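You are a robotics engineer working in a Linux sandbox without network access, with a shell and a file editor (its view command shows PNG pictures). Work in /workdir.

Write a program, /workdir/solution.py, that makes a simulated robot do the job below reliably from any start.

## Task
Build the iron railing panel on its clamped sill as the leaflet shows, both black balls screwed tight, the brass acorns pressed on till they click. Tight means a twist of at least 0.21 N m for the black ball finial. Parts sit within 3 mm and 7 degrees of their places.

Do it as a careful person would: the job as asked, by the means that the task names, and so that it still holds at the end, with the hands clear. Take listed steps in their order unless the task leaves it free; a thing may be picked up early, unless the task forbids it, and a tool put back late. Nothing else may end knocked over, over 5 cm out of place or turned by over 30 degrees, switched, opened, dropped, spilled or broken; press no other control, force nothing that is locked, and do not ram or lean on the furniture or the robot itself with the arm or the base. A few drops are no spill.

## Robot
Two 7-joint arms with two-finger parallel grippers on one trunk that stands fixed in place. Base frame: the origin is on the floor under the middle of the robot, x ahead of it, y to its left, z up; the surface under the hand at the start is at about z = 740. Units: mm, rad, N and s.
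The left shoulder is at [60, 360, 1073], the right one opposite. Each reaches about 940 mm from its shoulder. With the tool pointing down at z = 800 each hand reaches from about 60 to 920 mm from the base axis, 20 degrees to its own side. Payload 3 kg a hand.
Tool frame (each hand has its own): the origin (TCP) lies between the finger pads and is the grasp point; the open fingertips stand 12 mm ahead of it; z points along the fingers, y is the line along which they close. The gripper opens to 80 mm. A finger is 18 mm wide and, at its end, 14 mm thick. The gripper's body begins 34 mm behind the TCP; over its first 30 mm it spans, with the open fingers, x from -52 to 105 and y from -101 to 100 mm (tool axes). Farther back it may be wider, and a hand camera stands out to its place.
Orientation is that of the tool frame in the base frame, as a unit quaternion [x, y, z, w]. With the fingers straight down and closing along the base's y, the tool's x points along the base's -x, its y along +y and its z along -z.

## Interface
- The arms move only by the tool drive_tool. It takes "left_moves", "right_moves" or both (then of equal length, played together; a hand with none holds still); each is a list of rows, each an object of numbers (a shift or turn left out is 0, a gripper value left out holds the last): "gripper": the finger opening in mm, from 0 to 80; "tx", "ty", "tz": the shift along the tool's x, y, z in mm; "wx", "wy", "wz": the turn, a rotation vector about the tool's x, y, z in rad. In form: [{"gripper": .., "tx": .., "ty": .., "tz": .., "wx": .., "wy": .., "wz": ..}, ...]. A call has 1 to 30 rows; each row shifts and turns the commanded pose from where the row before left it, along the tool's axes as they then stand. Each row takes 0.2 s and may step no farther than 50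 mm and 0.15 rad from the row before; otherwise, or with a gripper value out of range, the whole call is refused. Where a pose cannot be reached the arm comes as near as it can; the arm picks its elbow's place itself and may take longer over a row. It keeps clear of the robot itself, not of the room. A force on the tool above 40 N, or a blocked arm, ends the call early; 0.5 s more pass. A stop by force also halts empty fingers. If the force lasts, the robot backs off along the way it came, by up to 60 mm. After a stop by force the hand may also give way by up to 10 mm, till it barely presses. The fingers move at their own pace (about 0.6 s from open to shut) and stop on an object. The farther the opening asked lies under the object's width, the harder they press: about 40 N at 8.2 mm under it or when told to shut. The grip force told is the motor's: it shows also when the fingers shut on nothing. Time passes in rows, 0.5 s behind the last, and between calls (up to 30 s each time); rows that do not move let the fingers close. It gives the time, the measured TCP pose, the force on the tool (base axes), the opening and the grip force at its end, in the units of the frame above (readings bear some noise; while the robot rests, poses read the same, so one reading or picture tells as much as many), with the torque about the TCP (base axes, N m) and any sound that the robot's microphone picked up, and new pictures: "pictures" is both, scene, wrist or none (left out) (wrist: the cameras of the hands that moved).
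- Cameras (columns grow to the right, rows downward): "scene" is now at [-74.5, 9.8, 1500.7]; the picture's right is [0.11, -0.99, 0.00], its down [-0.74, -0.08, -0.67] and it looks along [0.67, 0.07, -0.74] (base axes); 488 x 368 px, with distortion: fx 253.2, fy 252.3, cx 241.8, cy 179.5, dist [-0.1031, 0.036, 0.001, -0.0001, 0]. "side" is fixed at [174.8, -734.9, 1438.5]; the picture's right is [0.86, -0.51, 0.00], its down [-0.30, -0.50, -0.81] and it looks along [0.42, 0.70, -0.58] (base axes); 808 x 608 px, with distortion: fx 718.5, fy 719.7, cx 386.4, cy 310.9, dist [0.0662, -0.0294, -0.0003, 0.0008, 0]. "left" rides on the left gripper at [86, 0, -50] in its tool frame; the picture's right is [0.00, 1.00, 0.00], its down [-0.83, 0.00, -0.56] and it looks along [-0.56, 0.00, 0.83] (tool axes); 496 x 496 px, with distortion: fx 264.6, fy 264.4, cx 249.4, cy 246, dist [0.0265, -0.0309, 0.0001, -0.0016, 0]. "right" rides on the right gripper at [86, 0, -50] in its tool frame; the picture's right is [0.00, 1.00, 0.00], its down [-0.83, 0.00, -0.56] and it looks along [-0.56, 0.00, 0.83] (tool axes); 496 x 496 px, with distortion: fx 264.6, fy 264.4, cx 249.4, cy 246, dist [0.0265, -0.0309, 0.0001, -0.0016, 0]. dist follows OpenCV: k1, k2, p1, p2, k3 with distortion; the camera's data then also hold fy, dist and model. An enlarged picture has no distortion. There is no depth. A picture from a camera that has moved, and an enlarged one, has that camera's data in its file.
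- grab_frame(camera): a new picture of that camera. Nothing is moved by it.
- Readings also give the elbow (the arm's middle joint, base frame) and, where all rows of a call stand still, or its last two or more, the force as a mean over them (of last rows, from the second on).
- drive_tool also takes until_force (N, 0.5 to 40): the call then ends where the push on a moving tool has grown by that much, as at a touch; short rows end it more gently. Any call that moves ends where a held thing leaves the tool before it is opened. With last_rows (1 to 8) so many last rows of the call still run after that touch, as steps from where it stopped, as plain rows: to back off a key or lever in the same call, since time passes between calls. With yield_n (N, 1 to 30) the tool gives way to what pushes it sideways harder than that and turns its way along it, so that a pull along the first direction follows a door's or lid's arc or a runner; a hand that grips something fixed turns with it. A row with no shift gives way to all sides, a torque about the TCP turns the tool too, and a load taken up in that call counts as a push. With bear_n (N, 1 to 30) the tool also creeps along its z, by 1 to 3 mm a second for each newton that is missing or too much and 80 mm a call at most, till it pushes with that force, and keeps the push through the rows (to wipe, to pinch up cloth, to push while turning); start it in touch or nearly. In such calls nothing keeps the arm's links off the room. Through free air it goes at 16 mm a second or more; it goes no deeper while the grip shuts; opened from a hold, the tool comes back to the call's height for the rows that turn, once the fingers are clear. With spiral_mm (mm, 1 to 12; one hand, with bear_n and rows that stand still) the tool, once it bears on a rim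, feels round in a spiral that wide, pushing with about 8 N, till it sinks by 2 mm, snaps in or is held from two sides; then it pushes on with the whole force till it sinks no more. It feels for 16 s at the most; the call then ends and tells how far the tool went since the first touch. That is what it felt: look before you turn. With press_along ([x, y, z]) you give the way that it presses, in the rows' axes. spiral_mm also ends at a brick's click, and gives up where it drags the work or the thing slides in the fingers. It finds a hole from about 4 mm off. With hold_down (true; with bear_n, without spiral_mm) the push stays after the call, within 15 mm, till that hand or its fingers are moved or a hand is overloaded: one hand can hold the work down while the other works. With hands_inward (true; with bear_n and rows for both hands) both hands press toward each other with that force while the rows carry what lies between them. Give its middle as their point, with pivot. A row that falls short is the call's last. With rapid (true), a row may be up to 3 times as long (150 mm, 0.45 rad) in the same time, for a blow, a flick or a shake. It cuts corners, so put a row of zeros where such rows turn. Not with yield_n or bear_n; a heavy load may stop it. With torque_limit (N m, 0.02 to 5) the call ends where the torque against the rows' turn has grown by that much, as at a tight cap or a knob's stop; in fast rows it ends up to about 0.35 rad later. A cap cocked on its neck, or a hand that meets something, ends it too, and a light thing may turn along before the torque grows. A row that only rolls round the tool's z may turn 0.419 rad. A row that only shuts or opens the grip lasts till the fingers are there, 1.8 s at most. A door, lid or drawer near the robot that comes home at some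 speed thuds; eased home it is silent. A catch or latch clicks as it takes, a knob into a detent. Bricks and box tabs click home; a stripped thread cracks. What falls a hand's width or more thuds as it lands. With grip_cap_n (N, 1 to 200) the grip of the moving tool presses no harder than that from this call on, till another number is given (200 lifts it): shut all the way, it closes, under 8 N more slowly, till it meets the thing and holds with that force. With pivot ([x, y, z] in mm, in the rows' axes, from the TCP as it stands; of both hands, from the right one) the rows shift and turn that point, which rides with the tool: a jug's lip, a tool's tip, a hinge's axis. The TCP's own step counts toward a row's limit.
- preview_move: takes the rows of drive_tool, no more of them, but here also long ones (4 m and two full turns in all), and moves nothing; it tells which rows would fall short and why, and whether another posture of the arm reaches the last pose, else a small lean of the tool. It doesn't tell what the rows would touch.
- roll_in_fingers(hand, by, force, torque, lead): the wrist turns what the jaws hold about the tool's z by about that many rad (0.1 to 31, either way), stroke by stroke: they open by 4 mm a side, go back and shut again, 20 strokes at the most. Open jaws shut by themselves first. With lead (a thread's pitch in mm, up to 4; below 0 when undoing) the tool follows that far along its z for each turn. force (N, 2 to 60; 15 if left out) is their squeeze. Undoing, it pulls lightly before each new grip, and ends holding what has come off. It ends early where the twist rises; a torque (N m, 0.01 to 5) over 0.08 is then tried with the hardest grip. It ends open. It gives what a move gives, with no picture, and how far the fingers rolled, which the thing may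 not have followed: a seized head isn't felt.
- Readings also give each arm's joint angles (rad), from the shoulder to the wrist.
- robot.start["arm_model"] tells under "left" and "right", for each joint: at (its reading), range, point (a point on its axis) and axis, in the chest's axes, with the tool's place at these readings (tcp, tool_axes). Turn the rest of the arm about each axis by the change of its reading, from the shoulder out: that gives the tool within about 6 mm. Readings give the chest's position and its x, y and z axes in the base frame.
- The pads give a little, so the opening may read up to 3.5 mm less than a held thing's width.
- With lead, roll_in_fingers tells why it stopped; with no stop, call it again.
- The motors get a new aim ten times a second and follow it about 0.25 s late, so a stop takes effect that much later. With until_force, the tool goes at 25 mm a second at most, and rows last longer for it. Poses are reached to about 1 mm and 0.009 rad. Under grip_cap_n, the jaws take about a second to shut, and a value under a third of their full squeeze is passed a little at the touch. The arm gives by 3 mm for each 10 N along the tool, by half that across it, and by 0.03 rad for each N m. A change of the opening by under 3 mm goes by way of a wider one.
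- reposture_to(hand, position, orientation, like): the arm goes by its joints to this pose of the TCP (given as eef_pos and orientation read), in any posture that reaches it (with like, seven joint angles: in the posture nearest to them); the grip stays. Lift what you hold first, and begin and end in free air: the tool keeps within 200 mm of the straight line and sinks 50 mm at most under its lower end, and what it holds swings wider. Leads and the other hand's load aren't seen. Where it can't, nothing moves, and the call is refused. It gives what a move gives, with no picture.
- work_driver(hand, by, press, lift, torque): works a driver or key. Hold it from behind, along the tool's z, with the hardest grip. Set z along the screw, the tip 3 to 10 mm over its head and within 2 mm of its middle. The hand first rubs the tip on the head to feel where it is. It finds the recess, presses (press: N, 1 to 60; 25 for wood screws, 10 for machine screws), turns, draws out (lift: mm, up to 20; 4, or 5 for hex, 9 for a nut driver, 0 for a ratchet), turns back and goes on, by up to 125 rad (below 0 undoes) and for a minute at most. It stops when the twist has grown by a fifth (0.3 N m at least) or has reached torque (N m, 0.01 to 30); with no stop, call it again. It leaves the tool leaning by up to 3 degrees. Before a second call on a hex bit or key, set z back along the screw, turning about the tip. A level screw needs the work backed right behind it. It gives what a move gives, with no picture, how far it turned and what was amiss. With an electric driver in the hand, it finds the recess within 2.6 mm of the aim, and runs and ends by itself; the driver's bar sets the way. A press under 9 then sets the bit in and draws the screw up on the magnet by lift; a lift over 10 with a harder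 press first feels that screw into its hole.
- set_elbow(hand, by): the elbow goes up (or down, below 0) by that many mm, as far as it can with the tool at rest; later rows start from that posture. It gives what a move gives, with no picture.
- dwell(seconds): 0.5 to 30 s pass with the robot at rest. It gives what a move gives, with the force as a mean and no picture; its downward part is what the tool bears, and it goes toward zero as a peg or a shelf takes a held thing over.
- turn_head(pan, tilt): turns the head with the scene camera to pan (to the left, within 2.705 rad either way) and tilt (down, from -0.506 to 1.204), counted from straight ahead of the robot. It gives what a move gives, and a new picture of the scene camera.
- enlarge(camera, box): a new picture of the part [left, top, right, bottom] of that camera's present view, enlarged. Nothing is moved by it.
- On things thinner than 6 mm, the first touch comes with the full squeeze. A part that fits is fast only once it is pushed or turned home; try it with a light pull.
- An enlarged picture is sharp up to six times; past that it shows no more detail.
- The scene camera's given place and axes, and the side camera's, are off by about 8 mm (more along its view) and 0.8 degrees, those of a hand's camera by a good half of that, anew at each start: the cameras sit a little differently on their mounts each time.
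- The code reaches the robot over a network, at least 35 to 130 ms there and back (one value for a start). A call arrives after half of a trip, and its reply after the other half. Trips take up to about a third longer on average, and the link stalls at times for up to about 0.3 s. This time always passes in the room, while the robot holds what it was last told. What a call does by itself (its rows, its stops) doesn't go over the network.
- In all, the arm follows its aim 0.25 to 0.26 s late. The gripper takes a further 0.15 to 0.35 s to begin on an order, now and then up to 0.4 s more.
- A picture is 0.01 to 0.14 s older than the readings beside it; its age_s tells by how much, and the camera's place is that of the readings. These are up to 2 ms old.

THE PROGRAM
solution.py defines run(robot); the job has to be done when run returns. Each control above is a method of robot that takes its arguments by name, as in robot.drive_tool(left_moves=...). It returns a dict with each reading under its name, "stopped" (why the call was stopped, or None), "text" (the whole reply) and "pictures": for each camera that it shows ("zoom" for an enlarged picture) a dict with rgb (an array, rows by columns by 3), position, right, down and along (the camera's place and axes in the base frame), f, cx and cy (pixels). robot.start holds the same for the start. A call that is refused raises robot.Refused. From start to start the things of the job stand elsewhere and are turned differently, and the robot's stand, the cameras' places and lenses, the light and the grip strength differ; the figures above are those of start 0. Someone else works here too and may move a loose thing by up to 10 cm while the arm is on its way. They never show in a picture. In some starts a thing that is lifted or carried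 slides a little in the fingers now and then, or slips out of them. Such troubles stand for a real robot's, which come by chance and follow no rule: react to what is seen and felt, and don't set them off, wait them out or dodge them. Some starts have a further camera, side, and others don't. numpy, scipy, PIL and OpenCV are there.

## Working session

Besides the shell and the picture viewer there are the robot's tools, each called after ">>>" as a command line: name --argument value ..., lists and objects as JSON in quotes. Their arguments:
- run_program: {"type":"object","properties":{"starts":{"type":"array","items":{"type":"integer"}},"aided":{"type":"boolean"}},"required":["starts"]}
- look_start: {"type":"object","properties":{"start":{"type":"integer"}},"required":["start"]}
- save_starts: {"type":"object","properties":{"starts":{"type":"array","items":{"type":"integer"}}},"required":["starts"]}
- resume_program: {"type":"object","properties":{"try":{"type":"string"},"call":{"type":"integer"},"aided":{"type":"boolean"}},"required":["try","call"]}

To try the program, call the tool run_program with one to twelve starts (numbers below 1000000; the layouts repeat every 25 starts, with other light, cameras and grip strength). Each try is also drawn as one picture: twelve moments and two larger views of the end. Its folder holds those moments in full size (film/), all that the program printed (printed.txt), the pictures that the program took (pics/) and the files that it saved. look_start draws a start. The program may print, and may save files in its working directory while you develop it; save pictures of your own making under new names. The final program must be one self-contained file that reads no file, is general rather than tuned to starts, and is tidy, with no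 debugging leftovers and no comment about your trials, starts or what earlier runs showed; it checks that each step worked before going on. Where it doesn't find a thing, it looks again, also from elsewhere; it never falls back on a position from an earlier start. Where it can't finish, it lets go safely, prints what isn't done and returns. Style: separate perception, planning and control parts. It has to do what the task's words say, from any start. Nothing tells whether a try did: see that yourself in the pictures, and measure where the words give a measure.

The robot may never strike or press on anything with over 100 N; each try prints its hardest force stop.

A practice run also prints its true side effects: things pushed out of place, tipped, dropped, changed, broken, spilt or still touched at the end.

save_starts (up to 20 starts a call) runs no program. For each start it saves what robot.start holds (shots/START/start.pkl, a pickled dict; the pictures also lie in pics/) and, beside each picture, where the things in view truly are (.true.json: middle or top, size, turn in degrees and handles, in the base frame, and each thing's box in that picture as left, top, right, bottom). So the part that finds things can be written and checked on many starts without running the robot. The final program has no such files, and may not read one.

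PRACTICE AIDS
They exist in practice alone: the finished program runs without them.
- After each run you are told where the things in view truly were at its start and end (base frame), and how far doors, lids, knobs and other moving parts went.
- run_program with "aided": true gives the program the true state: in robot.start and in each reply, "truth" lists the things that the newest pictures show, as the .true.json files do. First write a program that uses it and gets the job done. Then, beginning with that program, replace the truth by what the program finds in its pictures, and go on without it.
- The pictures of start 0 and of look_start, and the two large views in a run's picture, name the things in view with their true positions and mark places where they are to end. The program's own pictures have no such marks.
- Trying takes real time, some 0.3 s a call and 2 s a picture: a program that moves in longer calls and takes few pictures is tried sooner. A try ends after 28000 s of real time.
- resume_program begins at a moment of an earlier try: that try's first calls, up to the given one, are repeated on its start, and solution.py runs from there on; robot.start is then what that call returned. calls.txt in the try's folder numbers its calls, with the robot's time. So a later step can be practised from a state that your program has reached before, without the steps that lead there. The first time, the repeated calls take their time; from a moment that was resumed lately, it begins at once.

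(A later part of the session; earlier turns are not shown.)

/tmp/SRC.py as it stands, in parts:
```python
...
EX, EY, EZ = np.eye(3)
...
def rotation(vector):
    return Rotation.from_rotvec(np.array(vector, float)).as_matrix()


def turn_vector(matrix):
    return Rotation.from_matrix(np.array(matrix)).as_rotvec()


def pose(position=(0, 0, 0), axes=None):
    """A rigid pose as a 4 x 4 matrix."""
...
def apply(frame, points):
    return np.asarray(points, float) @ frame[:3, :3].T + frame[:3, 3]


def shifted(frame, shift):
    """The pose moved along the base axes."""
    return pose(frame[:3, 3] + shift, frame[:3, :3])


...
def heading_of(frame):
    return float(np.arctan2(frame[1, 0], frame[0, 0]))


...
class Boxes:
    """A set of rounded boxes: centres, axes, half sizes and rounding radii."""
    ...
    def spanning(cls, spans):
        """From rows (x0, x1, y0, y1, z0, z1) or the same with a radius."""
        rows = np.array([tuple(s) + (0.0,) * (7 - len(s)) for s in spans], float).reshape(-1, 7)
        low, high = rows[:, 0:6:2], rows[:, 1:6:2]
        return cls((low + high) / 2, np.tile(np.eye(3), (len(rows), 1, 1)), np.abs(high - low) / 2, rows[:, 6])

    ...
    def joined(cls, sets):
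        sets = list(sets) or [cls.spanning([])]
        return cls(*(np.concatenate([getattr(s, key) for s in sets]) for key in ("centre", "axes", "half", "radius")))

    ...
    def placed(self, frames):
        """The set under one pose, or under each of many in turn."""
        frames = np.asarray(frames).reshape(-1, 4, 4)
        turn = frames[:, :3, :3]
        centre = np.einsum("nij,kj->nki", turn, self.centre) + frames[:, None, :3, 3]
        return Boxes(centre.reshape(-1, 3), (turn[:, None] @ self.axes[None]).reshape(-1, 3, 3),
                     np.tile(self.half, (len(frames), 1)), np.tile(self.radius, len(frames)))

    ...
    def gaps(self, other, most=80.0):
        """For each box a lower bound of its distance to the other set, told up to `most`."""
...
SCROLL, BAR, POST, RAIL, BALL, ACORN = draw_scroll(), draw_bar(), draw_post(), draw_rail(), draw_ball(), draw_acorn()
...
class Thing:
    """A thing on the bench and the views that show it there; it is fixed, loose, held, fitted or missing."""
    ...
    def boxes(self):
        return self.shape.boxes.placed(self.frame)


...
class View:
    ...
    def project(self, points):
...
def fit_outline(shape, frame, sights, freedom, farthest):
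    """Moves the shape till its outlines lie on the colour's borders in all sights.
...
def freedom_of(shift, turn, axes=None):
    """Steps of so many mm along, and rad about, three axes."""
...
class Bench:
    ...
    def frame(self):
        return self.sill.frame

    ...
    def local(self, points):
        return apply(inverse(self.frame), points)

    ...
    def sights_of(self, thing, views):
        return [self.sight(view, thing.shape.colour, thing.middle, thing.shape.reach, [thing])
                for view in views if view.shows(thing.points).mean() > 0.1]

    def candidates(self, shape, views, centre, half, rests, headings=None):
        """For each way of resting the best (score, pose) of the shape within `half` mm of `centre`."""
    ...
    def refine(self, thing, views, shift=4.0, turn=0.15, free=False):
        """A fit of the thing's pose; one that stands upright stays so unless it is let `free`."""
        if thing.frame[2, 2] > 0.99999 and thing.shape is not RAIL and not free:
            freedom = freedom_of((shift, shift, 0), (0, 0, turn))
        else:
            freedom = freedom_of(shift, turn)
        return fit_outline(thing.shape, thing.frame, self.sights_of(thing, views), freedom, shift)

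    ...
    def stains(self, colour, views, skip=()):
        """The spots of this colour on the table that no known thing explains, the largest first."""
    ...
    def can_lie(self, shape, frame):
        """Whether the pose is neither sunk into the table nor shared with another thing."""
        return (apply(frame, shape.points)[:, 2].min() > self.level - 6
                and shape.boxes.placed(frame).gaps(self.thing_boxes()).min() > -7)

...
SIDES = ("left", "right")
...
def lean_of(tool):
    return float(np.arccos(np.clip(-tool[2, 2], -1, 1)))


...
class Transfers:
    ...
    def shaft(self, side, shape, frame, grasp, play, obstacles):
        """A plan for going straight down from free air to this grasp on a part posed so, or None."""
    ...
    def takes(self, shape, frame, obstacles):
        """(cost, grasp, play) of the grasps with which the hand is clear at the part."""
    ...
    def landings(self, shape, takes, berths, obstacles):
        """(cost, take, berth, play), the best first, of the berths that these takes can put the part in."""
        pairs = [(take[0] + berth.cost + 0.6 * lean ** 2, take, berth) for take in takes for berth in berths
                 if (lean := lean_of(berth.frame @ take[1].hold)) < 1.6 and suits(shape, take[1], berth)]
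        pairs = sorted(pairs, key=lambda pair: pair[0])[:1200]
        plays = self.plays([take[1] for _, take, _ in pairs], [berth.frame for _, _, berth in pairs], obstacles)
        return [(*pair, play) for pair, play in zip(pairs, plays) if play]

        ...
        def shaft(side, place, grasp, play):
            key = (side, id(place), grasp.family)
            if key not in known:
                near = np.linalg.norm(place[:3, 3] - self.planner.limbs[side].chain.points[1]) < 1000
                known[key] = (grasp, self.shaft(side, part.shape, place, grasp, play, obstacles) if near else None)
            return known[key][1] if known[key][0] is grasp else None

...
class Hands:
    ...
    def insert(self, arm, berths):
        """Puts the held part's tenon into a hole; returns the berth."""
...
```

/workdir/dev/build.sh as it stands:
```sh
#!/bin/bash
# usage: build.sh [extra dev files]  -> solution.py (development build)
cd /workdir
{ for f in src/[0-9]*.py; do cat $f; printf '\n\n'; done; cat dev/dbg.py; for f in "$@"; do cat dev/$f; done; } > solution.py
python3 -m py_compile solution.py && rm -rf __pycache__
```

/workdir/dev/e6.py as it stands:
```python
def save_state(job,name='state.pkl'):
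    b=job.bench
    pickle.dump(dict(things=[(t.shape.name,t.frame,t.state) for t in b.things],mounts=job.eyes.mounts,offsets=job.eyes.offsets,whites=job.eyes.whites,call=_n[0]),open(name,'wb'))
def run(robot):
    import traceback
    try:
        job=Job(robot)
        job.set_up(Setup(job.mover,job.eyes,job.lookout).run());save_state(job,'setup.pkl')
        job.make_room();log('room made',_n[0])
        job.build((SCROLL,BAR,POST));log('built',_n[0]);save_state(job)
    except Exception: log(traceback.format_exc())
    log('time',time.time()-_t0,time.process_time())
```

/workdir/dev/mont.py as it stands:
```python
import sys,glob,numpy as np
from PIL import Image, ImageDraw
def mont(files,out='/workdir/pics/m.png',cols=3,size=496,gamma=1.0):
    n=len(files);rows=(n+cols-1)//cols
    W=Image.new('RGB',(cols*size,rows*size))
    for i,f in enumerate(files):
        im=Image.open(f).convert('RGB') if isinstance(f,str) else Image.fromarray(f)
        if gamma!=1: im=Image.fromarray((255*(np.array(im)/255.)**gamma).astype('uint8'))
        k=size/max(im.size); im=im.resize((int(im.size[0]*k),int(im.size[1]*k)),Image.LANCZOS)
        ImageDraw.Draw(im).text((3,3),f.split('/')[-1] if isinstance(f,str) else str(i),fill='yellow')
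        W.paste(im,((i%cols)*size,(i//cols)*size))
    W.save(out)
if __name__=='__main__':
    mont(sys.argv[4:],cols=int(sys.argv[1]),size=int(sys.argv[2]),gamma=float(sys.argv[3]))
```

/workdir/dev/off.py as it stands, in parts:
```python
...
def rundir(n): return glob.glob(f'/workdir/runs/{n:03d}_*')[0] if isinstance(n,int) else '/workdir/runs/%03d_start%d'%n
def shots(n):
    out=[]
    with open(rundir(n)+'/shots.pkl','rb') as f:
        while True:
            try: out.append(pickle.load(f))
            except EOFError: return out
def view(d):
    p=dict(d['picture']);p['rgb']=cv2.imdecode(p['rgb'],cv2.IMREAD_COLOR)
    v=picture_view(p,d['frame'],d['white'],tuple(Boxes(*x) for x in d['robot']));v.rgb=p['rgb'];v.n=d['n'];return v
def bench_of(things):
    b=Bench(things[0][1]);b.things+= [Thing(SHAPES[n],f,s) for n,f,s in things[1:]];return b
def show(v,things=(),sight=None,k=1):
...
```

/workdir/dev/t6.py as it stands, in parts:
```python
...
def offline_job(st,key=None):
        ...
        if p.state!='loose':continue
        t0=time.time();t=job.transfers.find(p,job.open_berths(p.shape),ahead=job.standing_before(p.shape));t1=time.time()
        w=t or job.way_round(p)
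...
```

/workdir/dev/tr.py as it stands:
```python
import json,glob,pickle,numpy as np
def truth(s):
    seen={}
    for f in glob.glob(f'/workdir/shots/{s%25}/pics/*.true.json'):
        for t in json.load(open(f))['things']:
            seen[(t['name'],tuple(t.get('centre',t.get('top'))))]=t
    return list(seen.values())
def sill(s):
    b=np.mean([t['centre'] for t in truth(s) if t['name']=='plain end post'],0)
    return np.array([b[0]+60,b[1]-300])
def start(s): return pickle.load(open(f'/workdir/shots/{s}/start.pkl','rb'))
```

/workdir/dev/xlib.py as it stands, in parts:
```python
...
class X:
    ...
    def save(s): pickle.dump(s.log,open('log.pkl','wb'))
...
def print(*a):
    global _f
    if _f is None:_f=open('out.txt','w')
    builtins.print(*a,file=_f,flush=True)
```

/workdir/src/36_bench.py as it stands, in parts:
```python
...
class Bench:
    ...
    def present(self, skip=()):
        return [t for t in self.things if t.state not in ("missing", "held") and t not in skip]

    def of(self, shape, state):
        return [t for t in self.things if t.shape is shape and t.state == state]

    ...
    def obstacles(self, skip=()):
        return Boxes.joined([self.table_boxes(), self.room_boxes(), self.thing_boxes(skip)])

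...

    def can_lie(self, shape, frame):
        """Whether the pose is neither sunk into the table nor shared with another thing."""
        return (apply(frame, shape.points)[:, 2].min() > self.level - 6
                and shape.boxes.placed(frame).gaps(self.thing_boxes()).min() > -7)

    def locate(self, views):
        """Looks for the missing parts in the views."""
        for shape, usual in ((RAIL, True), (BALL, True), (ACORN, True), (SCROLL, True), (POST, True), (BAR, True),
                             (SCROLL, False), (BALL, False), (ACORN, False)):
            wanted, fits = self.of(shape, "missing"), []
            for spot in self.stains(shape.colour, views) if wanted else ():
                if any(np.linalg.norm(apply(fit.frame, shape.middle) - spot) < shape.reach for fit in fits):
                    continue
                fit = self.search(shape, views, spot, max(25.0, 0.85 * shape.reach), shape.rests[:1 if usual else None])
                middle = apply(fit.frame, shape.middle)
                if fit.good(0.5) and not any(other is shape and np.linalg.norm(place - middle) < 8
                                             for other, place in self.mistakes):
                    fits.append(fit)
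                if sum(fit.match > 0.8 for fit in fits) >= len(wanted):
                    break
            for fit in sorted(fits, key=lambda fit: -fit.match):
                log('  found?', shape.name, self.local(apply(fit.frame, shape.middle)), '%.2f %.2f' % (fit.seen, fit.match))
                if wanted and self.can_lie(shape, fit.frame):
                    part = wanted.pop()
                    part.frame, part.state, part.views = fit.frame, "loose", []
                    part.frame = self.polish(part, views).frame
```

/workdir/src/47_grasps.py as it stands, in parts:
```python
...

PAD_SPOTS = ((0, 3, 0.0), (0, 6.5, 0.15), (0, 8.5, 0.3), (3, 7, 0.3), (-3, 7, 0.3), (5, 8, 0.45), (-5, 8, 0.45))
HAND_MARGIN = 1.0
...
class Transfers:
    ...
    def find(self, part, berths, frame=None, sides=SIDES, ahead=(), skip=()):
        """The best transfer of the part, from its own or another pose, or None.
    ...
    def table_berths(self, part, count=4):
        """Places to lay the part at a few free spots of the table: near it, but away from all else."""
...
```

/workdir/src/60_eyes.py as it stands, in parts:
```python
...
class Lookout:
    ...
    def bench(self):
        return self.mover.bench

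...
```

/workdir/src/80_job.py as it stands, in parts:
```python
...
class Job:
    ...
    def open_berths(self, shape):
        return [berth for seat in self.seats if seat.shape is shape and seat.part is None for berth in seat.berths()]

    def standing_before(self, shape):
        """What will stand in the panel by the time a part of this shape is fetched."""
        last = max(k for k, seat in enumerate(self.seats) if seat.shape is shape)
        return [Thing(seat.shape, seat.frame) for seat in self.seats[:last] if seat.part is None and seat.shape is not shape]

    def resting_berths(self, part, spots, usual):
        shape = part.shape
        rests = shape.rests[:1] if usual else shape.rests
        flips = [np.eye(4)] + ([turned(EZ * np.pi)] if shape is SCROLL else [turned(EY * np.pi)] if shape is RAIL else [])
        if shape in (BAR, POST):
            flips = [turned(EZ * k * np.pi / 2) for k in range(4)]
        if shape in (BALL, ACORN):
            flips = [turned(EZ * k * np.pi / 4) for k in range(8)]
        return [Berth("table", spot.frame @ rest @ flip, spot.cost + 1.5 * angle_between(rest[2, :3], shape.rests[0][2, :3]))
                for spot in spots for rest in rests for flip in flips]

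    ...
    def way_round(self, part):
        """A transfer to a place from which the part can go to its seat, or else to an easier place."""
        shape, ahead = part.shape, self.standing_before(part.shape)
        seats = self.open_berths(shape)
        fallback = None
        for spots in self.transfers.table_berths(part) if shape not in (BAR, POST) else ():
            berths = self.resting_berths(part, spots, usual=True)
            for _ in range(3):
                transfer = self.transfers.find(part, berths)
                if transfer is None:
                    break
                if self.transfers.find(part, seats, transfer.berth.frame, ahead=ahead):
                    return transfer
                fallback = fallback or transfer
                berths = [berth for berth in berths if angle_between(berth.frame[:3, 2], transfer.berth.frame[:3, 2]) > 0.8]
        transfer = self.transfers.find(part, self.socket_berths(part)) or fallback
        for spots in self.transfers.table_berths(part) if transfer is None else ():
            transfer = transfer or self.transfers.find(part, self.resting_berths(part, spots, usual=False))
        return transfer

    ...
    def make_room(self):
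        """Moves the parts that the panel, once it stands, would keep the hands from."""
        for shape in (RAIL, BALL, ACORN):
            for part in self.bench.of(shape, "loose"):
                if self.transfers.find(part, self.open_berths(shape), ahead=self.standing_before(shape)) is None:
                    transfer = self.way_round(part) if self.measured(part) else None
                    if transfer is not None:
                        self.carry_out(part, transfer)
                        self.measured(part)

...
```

```bash
cd /workdir; python3 - <<'E'
s=open('src/47_grasps.py').read()
s=s.replace("PAD_SPOTS = ((0, 3, 0.0), (0, 6.5, 0.15), (0, 8.5, 0.3), (3, 7, 0.3), (-3, 7, 0.3), (5, 8, 0.45), (-5, 8, 0.45))",
"PAD_SPOTS = ((0, 3, 0.0), (0, 6.5, 0.1), (0, 8.5, 0.2), (0, 10, 0.4), (4, 8, 0.25), (-4, 8, 0.25), (6, 9, 0.4), (-6, 9, 0.4))")
open('src/47_grasps.py','w').write(s)
s=open('src/80_job.py').read()
a=s.index("    def standing_before(");b=s.index("    def resting_berths(")
s=s[:a]+'''    def onward(self, part, frame=None):
        """The transfer that can take the part to its seat once the steps before its own are done, or None."""
        first = min(k for k, seat in enumerate(self.seats) if seat.shape is part.shape)
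        due = [seat for seat in self.seats[:first] if seat.part is None]
        gone = [thing for thing in self.bench.things if thing.state == "loose" and any(seat.shape is thing.shape for seat in due)]
        return self.transfers.find(part, self.open_berths(part.shape), frame,
                                   ahead=[Thing(seat.shape, seat.frame) for seat in due], skip=gone)

'''+s[b:]
s=s.replace('''        shape, ahead = part.shape, self.standing_before(part.shape)
        seats = self.open_berths(shape)
        fallback = None
        for spots in self.transfers.table_berths(part) if shape not in (BAR, POST) else ():''','''        fallback = None
        for spots in self.transfers.table_berths(part) if part.shape not in (BAR, POST) else ():''')
s=s.replace("if self.transfers.find(part, seats, transfer.berth.frame, ahead=ahead):","if self.onward(part, transfer.berth.frame):")
s=s.replace("if self.transfers.find(part, self.open_berths(shape), ahead=self.standing_before(shape)) is None:","if self.onward(part) is None:")
s=s.replace('''        seats = self.open_berths(shape)
        for plan in (lambda part: self.transfers.find(part, seats), self.way_round):''','''        for plan in (self.onward, self.way_round):''')
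open('src/80_job.py','w').write(s)
E
sed -i 's/job.transfers.find(p,job.open_berths(p.shape),ahead=job.standing_before(p.shape))/job.onward(p)/' dev/t6.py
cat > dev/t7.py <<'E'
from t6 import *
import off
st=24
key=(8,st);S=shots(key);U=pickle.load(open(rundir(key)+'/setup.pkl','rb'))
b=bench_of(pickle.load(open(f'/tmp/b{st}.pkl','rb')));V=[view(S[k]) for k in U['views']]
T=[t for t in tr.truth(st) if 'rail' in t['name']][0];print(T)
th=Thing(RAIL,pose(T['centre'],rotation(EZ*np.radians(T['yaw']+90))))
sights=b.sights_of(th,V)
for dz in (0,-6,-12):
    f=fit_outline(RAIL,shifted(th.frame,EZ*dz),sights,freedom_of(5,.2),5);print(dz,f.frame[:3,3],turn_vector(f.frame[:3,:3]),f.seen,f.match)
t2=Thing(RAIL,f.frame)
ims=[]
for s in sights[:4]:
    c=s.view.project(th.middle).astype(int);k=3
    im=show(s.view,[th],s,k);y=max(0,c[1]*k-110);ims.append(im[y:y+220]);
Image.fromarray(np.vstack(ims)).save('pics/m.png')
E
python3 dev/t7.py
```

```text
{'name': 'punched top rail', 'centre': [382.0, -115.0, 756.0], 'size': [336.0, 25.0, 8.0], 'yaw': -93.0, 'tilt': 0, 'foot_top_z': [752.0, 760.0], 'box': [-18, 41, 36, 77]}
0 [ 381.48 -115.28  755.44] [-0.   -0.03 -0.06] 0.44416081684747927 0.9020464356807874
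-6 [ 381.48 -115.27  755.4 ] [-0.   -0.03 -0.06] 0.4440894568690096 0.903596795864445
-12 [ 381.48 -115.26  755.33] [-0.   -0.03 -0.06] 0.4440894568690096 0.9035068014601513
```

View /workdir/pics/m.png

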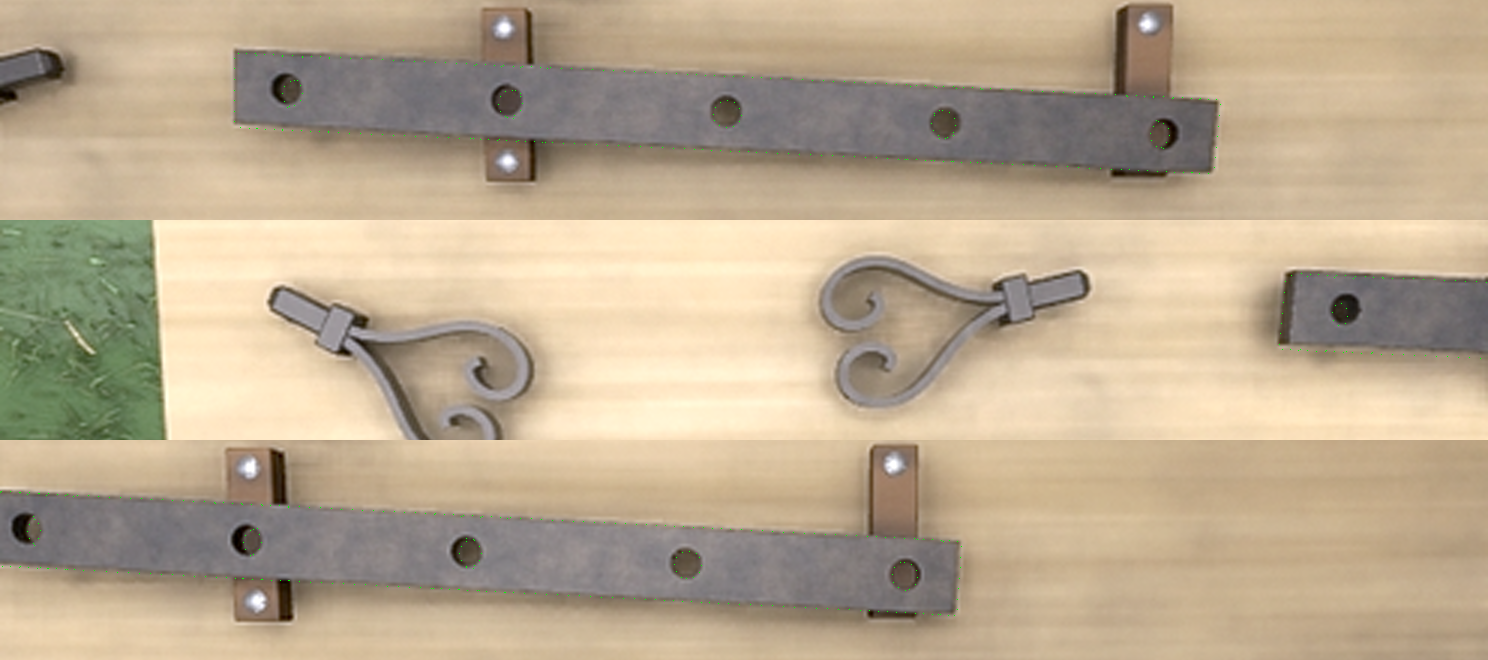

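```bash
cd /workdir; cat > dev/t7.py <<'E'
from t6 import *
for st in (24,3,5,18):
  key=(8,st);S=shots(key);U=pickle.load(open(rundir(key)+'/setup.pkl','rb'))
  b=bench_of(pickle.load(open(f'/tmp/b{st}.pkl','rb')));V=[view(S[k]) for k in U['views']]
  T=[t for t in tr.truth(st) if 'rail' in t['name']][0];print(T)
  for spot in b.stains('iron',V)[:2]:
    c=b.candidates(RAIL,V,spot,175,RAIL.rests[:1]);print(b.local(spot),c[0][0],c[0][1][:3,3]-T['centre'],heading_of(c[0][1]))
    for sh in (5,10):
        f=b.refine(Thing(RAIL,c[0][1]),V,sh,.2);print('   ',f.frame[:3,3]-T['centre'],f.frame[2,:3],f.seen,f.match,b.can_lie(RAIL,f.frame))
E
python3 dev/t7.py
```

```text
{'name': 'punched top rail', 'centre': [382.0, -115.0, 756.0], 'size': [336.0, 25.0, 8.0], 'yaw': -93.0, 'tilt': 0, 'foot_top_z': [752.0, 760.0], 'box': [-18, 41, 36, 77]}
[-122.85   75.45   12.  ] 0.42219969630241394 [-0.4  -2.41 -5.64] 3.0635824230535738
    [-0.85 -0.28 -6.4 ] [-0.09  0.04  1.  ] 0.24708333333333332 0.8609373089247605 False
    [-0.85 -0.28 -6.46] [-0.09  0.04  1.  ] 0.24739257405089696 0.8614553389872459 False
[-125.96   21.46   12.  ] 0.4062472879886627 [-0.9  -1.41 -5.64] 3.0635824230535738
    [-0.85 -0.28 -6.39] [-0.09  0.04  1.  ] 0.2475 0.8611830722446304 False
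    [-0.85 -0.28 -6.46] [-0.09  0.04  1.  ] 0.2474958263772955 0.8615663741711694 False
{'name': 'punched top rail', 'centre': [462.0, 56.0, 752.0], 'size': [336.0, 25.0, 8.0], 'yaw': -100.0, 'tilt': 3, 'foot_top_z': [740.0, 764.0], 'box': [-21, 37, 200, 106]}
[-93.    11.96  12.  ] 0.6719481945037842 [ 0.01 -4.26 -2.12] 2.959732171424639
    [ 0.55  0.24 -0.62] [0.03 0.05 1.  ] 0.31221075115699537 0.9203932262280836 True
    [ 0.55  0.24 -0.63] [0.03 0.05 1.  ] 0.31221075115699537 0.9203618328791187 True
[-75.02 110.97  12.  ] 0.6746547222137451 [ 0.51 -2.76 -2.12] 2.959732171424639
    [ 0.55  0.24 -0.63] [0.03 0.05 1.  ] 0.31221075115699537 0.9203739029133765 True
    [ 0.55  0.25 -0.63] [0.03 0.05 1.  ] 0.31221075115699537 0.9203677484059845 True
{'name': 'punched top rail', 'centre': [327.0, -84.0, 750.0], 'size': [336.0, 25.0, 8.0], 'yaw': -85.0, 'tilt': 31, 'foot_top_z': [740.0, 760.0]}
[-93.26 113.53  12.  ] 0.7939750552177429 [-0.22  0.26  0.15] 0.1038502516289347
    [-0.57  0.26 -1.35] [-0.52 -0.    0.85] 0.2978505629477994 0.8174307734686689 True
    [-0.56  0.25 -1.36] [-0.54 -0.    0.84] 0.2959917780061665 0.8201206786116737 True
[-80.9  -42.44  12.  ] 0.7839863896369934 [-0.72  1.76  0.15] 0.1038502516289347
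    [-0.65  0.3  -1.78] [-0.41 -0.    0.91] 0.3100050530570995 0.7949215933996496 True
    [-0.56  0.25 -1.35] [-0.54 -0.    0.84] 0.2959917780061665 0.8201263251756781 True
{'name': 'punched top rail', 'centre': [476.0, 162.0, 744.0], 'size': [336.0, 25.0, 8.0], 'yaw': -85.0, 'tilt': 0, 'foot_top_z': [740.0, 748.0], 'box': [14, 122, 275, 168]}
[-92.79 111.38  12.  ] 0.7800018191337585 [ 0.99 -1.04  6.36] 0.1038502516289347
    [-0.41 -0.22  0.13] [-0.01 -0.    1.  ] 0.37464522232734154 0.9814357182475265 True
    [-0.41 -0.22  0.12] [-0.01 -0.    1.  ] 0.3744479495268139 0.9814861111190577 True
[-86.88  63.37  12.  ] 0.7156180739402771 [-0.51  0.96  6.36] 0.1038502516289347
    [-0.41 -0.22  0.13] [-0.01 -0.    1.  ] 0.37464522232734154 0.9805962028441112 True
    [-0.41 -0.22  0.12] [-0.01 -0.    1.  ] 0.3744479495268139 0.9806360199555239 True
```

```bash
cd /workdir; python3 - <<'E'
s=open('src/36_bench.py').read()
a=s.index("    def can_lie(");b=s.index("    def locate(")
s=s[:a]+'''    def can_lie(self, shape, frame):
        """Whether the pose is neither sunk into the bench nor shared with another part."""
        core = Boxes.spanning([(0,) * 6]).placed(pose(apply(frame, shape.middle)))
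        parts = Boxes.joined(thing.boxes() for thing in self.present() if thing.state != "fixed")
        return core.gaps(self.obstacles()).min() > -1 and shape.boxes.placed(frame).gaps(parts).min() > -7

'''+s[b:]
open('src/36_bench.py','w').write(s)
E
cat > dev/t8.py <<'E'
from t6 import *
import off
off.log=lambda *a:0
job=offline_job(18);b=job.bench;X=job.transfers
p=b.of(RAIL,'loose')[0]
obs=b.obstacles([p])
print(len(X.takes(RAIL,p.frame,obs)))
for spots in X.table_berths(p,8):
    B=job.resting_berths(p,spots,True)
    print(b.local(spots[0].frame[:3,3]),heading_of(spots[0].frame),spots[0].cost,len(X.landings(RAIL,X.takes(RAIL,p.frame,obs),B,obs)),X.find(p,B) is not None)
print([ (t.shape.name,b.local(t.middle).round().tolist()) for t in b.things])
for p in b.of(SCROLL,'loose'):
    obs=b.obstacles([p]);tk=X.takes(SCROLL,p.frame,obs)
    L=X.landings(SCROLL,tk,job.open_berths(SCROLL),obs)
    print(b.local(p.middle),p.frame[:3,2],len(tk),len(L))
    seen=set()
    for c,(_,g,play),berth,let in L:
        k=(g.family,round(berth.frame[0,0]))
        if k in seen: continue
        seen.add(k)
        r=[(X.shaft(s,SCROLL,p.frame,g,play,obs),X.shaft(s,SCROLL,berth.frame,g,let,obs)) for s in SIDES]
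        print('   %.2f'%c,g.width,'%.2f %.2f'%(lean_of(p.frame@g.hold),lean_of(berth.frame@g.hold)),(berth.frame@g.hold)[:3,2],'cam',(berth.frame@g.hold)[2,0].round(1),[[x and round(float(x.cost),1) for x in y] for y in r])
E
python3 dev/t8.py; python3 -c "
import sys;sys.path.insert(0,'dev');import tr;print(tr.start(0)['arm_model']['left']['range'])"
```

```text
10
[ 10. 500.   0.] 1.5726642286581536 1.561961826030794 8 True
[110. 500.   0.] 1.5726642286581536 1.6647978663685787 20 True
[-165.  350.    0.] 0.0018679018632572527 1.7838983694665735 0 False
[210. 500.   0.] 1.5726642286581536 1.8236231375960097 20 True
[160.  75.   0.] 0.0018679018632572527 2.2062528169935334 0 False
[185. -75.   0.] 0.0018679018632572527 2.8904799179433533 0 False
[ 235. -350.    0.] 0.0018679018632572527 3.5641436592732036 20 True
[ 85. 400.   0.] 0.0018679018632572527 4.597487423766685 0 False
[('sill', [0.0, 0.0, 20.0]), ('leaflet', [283.0, 48.0, 132.0]), ('rack', [-12.0, 333.0, 14.0]), ('block', [19.0, -335.0, 14.0]), ('batten', [-139.0, -112.0, 6.0]), ('batten', [-141.0, 112.0, 6.0]), ('bar', [40.0, 275.0, 95.0]), ('bar', [41.0, 335.0, 95.0]), ('bar', [41.0, 395.0, 95.0]), ('post', [-60.0, 305.0, 94.0]), ('post', [-59.0, 365.0, 94.0]), ('rail', [-89.0, 42.0, 4.0]), ('ball', [140.0, 314.0, 19.0]), ('ball', [69.0, 86.0, 19.0]), ('acorn', [-90.0, -318.0, 21.0]), ('acorn', [-179.0, -485.0, 21.0]), ('acorn', [-152.0, -27.0, 21.0]), ('scroll', [-80.0, -455.0, 7.0]), ('scroll', [144.0, -482.0, 6.0]), ('scroll', [101.0, -119.0, 8.0]), ('scroll', [166.0, -295.0, 6.0])]
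[ -80.05 -455.26    6.9 ] [ 0.82 -0.57 -0.02] 31 31
   1.47 52 0.28 1.31 [ 0.97  0.   -0.26] cam 1.0 [[None, 3.9], [1.2, 3.8]]
   1.47 52 0.28 1.31 [-0.97 -0.   -0.26] cam 1.0 [[None, None], [1.2, None]]
   1.68 52 0.03 1.57 [ 1.  0. -0.] cam 1.0 [[None, 5.2], [1.1, 5.2]]
   1.68 52 0.03 1.57 [-1. -0. -0.] cam 1.0 [[None, None], [1.1, None]]
[ 143.68 -482.18    6.5 ] [-0.8  -0.6  -0.01] 33 24
   1.68 52 0.03 1.57 [ 1.  0. -0.] cam 1.0 [[None, 5.2], [0.6, 5.2]]
   1.68 52 0.03 1.57 [-1. -0. -0.] cam 1.0 [[None, None], [0.6, None]]
[ 100.96 -118.79    7.72] [ 0.28 -0.96 -0.03] 62 63
   1.10 52 0.81 0.79 [ 0.71  0.   -0.71] cam -0.7 [[None, 3.7], [1.6, 4.0]]
   1.10 52 0.81 0.79 [-0.71 -0.   -0.71] cam -0.7 [[None, 2.1], [1.6, 2.1]]
   1.21 52 0.55 1.05 [-0.87 -0.   -0.5 ] cam -0.9 [[None, None], [1.4, None]]
   1.47 52 0.29 1.31 [ 0.97  0.   -0.26] cam 1.0 [[6.4, 3.7], [1.1, 3.7]]
   1.47 52 0.29 1.31 [-0.97 -0.   -0.26] cam 1.0 [[7.2, None], [1.1, None]]
   1.68 52 0.03 1.57 [ 1.  0. -0.] cam 1.0 [[5.2, 5.2], [0.9, 5.2]]
   1.68 52 0.03 1.57 [-1. -0. -0.] cam 1.0 [[14.4, None], [0.9, None]]
[ 166.43 -295.01    6.08] [-0.8  -0.6  -0.01] 39 36
   1.68 52 0.01 1.57 [ 1.  0. -0.] cam 1.0 [[None, 5.2], [0.6, 5.2]]
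   1.68 52 0.01 1.57 [-1. -0. -0.] cam 1.0 [[None, None], [0.6, None]]
[[-2.86234, 2.86234], [-1.72788, 1.72788], [-2.86234, 2.86234], [0.10472, 3.03687], [-2.86234, 2.86234], [-0.57596, 3.12414], [-3.64774, 2.07694]]
```

```bash
cd /workdir; dev/build.sh e6.py
```

```text
(no output)
```

>>> run_program --starts '[18,3]' --aided true

```text
start 18: the program ran to its end; ended at 270 s after 162 calls; force stops 0; side effects: none; picture: runs/009_start18/film.png
truly, at the start (base frame, mm): twisted bar middle [605.0, 515.0, 835.0], turned -90.0 degrees; twisted bar middle [605.0, 455.0, 835.0], turned -90.0 degrees; twisted bar middle [605.0, 395.0, 835.0], turned -90.0 degrees; plain end post middle [505.0, 485.0, 834.0], turned -90.0 degrees; plain end post middle [505.0, 425.0, 834.0], turned -90.0 degrees; heart scroll middle [666.0, 1.0, 748.0], turned 16.0 degrees; heart scroll middle [732.0, -175.0, 748.0], turned -53.0 degrees; heart scroll middle [709.0, -362.0, 748.0], turned -53.0 degrees; heart scroll middle [485.0, -335.0, 748.0], turned 56.0 degrees; punched top rail middle [476.0, 162.0, 744.0], turned -85.0 degrees; black ball finial middle [634.0, 207.0, 759.0], turned 137.0 degrees; black ball finial middle [705.0, 434.0, 759.0], turned -152.0 degrees; brass acorn finial middle [387.0, -365.0, 761.0], turned 133.0 degrees; brass acorn finial middle [413.0, 93.0, 761.0], turned -171.0 degrees; brass acorn finial middle [475.0, -197.0, 761.0], turned -66.0 degrees
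truly, at the end (base frame, mm): twisted bar middle [605.0, 515.0, 835.0], turned -90.0 degrees; twisted bar middle [605.0, 455.0, 835.0], turned -90.0 degrees; twisted bar middle [605.0, 395.0, 835.0], turned -90.0 degrees; plain end post middle [505.0, 485.0, 834.0], turned -90.0 degrees; plain end post middle [505.0, 425.0, 834.0], turned -90.0 degrees; heart scroll middle [666.0, 1.0, 748.0], turned 16.0 degrees; heart scroll middle [732.0, -175.0, 748.0], turned -53.0 degrees; heart scroll middle [709.0, -362.0, 748.0], turned -53.0 degrees; heart scroll middle [565.0, 7.0, 793.0], turned -89.0 degrees; punched top rail middle [476.0, 162.0, 744.0], turned -85.0 degrees; black ball finial middle [634.0, 207.0, 759.0], turned 137.0 degrees; black ball finial middle [723.0, 495.0, 759.0], turned -158.0 degrees; brass acorn finial middle [387.0, -365.0, 761.0], turned 133.0 degrees; brass acorn finial middle [413.0, 93.0, 761.0], turned -171.0 degrees; brass acorn finial middle [475.0, -197.0, 761.0], turned -66.0 degrees; leaflet middle [875.0, 171.0, 873.0], turned -85.0 degrees

start 3: the program ran to its end; ended at 114 s after 70 calls; force stops 0; side effects: none; picture: runs/009_start3/film.png
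truly, at the start (base frame, mm): twisted bar middle [605.0, 465.0, 835.0], turned -90.0 degrees; twisted bar middle [605.0, 405.0, 835.0], turned -90.0 degrees; twisted bar middle [605.0, 345.0, 835.0], turned -90.0 degrees; plain end post middle [505.0, 435.0, 834.0], turned -90.0 degrees; plain end post middle [505.0, 375.0, 834.0], turned -90.0 degrees; heart scroll middle [352.0, -65.0, 748.0], turned -90.0 degrees; heart scroll middle [841.0, -280.0, 748.0], turned -3.0 degrees; heart scroll middle [520.0, -29.0, 760.0], turned 64.0 degrees; heart scroll middle [439.0, -391.0, 748.0], turned 96.0 degrees; punched top rail middle [462.0, 56.0, 752.0], turned -100.0 degrees; black ball finial middle [739.0, 404.0, 759.0], turned 18.0 degrees; black ball finial middle [366.0, 282.0, 759.0], turned -106.0 degrees; brass acorn finial middle [482.0, -187.0, 761.0], turned -158.0 degrees; brass acorn finial middle [415.0, -260.0, 761.0], turned -47.0 degrees; brass acorn finial middle [662.0, -261.0, 761.0], turned 98.0 degrees; leaflet middle [843.0, 56.0, 873.0], turned -95.0 degrees
truly, at the end (base frame, mm): twisted bar middle [605.0, 465.0, 835.0], turned -90.0 degrees; twisted bar middle [605.0, 405.0, 835.0], turned -90.0 degrees; twisted bar middle [605.0, 345.0, 835.0], turned -90.0 degrees; plain end post middle [505.0, 435.0, 834.0], turned -90.0 degrees; plain end post middle [505.0, 375.0, 834.0], turned -90.0 degrees; heart scroll middle [352.0, -65.0, 748.0], turned -90.0 degrees; heart scroll middle [841.0, -280.0, 748.0], turned -3.0 degrees; heart scroll middle [520.0, -29.0, 760.0], turned 64.0 degrees; heart scroll middle [439.0, -391.0, 748.0], turned 96.0 degrees; punched top rail middle [462.0, 56.0, 752.0], turned -100.0 degrees; black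 ball finial middle [739.0, 404.0, 759.0], turned 18.0 degrees; black ball finial middle [366.0, 282.0, 759.0], turned -106.0 degrees; brass acorn finial middle [482.0, -187.0, 761.0], turned -158.0 degrees; brass acorn finial middle [415.0, -260.0, 761.0], turned -47.0 degrees; brass acorn finial middle [662.0, -261.0, 761.0], turned 98.0 degrees; leaflet middle [843.0, 56.0, 873.0], turned -95.0 degrees
```

```bash
cd /workdir; for d in runs/009*; do echo $d; grep -v -E '^(leaflet|rack|block|batten|  found|sill|calib)' $d/out.txt | cut -c1-220; done
```

```text
runs/009_start18
inspect rail [17, 18, 19] 0.96 0.98 [-89.33  42.81   3.25] (0.4108109852002125, 0.0789301648416999)
inspect ball [20, 21, 22] 1.00 0.79 [141.22 313.78  19.  ] (0.7342832765059155, 0.036313118501212334)
transfer ball [141.22 313.78  19.  ] -> table [160. 375.   0.] left width 27 cost 2.91 leans 0.52 0.52
still there ball 23 1.00 0.70 0.5
grip ball left short 1.0 gap 28.3 of 27.0 [-0.6  0.9  0.1] lean 0.52
set down ball [160. 375.   0.] short 0.0
inspect ball [24, 25] 1.00 0.84 [159.83 374.93  19.  ] (0.18050142134848518, 0.004645226810758266)
room made 106
inspect scroll [26, 27, 28] 1.00 0.74 [ -81.2  -454.45    7.71] (1.0379468665314162, 0.039695067067869856)
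transfer scroll [ -81.2  -454.45    7.71] -> seat [   0.  -112.5   28. ] right width 52 cost 3.19 leans 0.79 0.79
still there scroll 29 1.00 0.77 2.9
grip scroll right short -0.3 gap 51.8 of 52.0 [ 0.7 -0.3 -0.3] lean 0.79
held scroll [30, 31] 0.71 0.74 slide [ 0.17 -0.42  0.29] turn [20.12  7.7  25.81]
insert scroll [   0.  -112.5   28. ] short 0.5 [-0.9  0.8  7.5] lean 0.79
inspect scroll [32, 33, 34] 1.00 0.75 [ 100.58 -119.11    7.71] (2.419451879004917, 0.03492101850173696)
transfer scroll [ 100.58 -119.11    7.71] -> seat [  0.  112.5  28. ] right width 52 cost 3.68 leans 0.78 0.79
still there scroll 35 1.00 0.80 3.0
Traceback (most recent call last):
  File "solution.py", line 2380, in run
    job.build((SCROLL,BAR,POST));log('built',_n[0]);save_state(job)
    ~~~~~~~~~^^^^^^^^^^^^^^^^^^^
  File "solution.py", line 2329, in build
    self.advance(shape)
    ~~~~~~~~~~~~^^^^^^^
  File "solution.py", line 2310, in advance
    self.carry_out(part, transfer)
    ~~~~~~~~~~~~~~^^^^^^^^^^^^^^^^
  File "solution.py", line 2279, in carry_out
    self.hands.take(part, transfer)
    ~~~~~~~~~~~~~~~^^^^^^^^^^^^^^^^
  File "solution.py", line 2087, in take
    raise Trouble(f"the {part.shape.name} is no longer where it was")
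<run_path>.Trouble: the scroll is no longer where it was

time 302.62375831604004 42.023908574
runs/009_start3
inspect rail [17, 18, 19] 0.95 0.89 [-102.15  -13.19   11.86] (0.6448387793731488, 0.01802184832860554)
transfer rail [-102.15  -13.19   11.86] -> table [ 10. 500.   4.] left width 25 cost 4.12 leans 0.05 0.00
still there rail 20 0.25 0.90 4.0
Traceback (most recent call last):
  File "solution.py", line 2379, in run
    job.make_room();log('room made',_n[0])
    ~~~~~~~~~~~~~^^
  File "solution.py", line 2321, in make_room
    self.carry_out(part, transfer)
    ~~~~~~~~~~~~~~^^^^^^^^^^^^^^^^
  File "solution.py", line 2279, in carry_out
    self.hands.take(part, transfer)
    ~~~~~~~~~~~~~~~^^^^^^^^^^^^^^^^
  File "solution.py", line 2087, in take
    raise Trouble(f"the {part.shape.name} is no longer where it was")
<run_path>.Trouble: the rail is no longer where it was

time 139.49525713920593 30.22460793
```

```bash
cd /workdir; ls; wc -l src/*.py dev/*.py; cat dev/build.sh; ls runs
```

```text
dev
pics
runs
shots
solution.py
src
start0
summ.py
    13 src/00_head.py
   161 src/10_geometry.py
   194 src/20_drawings.py
   315 src/30_views.py
   115 src/33_calibration.py
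   181 src/36_bench.py
    82 src/40_kinematics.py
   220 src/45_planner.py
   213 src/47_grasps.py
   135 src/50_control.py
    67 src/55_mover.py
   228 src/60_eyes.py
   119 src/70_setup.py
   112 src/75_hands.py
   146 src/80_job.py
    43 dev/ba.py
    33 dev/cam.py
    39 dev/dbg.py
    27 dev/e1.py
    18 dev/e2.py
    37 dev/e3.py
    59 dev/e4.py
     8 dev/e5.py
    12 dev/e6.py
    14 dev/mont.py
    32 dev/off.py
    11 dev/t1.py
     4 dev/t2.py
    24 dev/t3.py
    19 dev/t4.py
    11 dev/t5.py
    22 dev/t6.py
     9 dev/t7.py
    22 dev/t8.py
    11 dev/tr.py
    56 dev/xlib.py
  2812 total
#!/bin/bash
# usage: build.sh [extra dev files]  -> solution.py (development build)
cd /workdir
{ for f in src/[0-9]*.py; do cat $f; printf '\n\n'; done; cat dev/dbg.py; for f in "$@"; do cat dev/$f; done; } > solution.py
python3 -m py_compile solution.py && rm -rf __pycache__
003_start4
004_start4
005_start4
006_start4
007_start11
008_start18
008_start24
008_start3
008_start5
009_start18
009_start3
```

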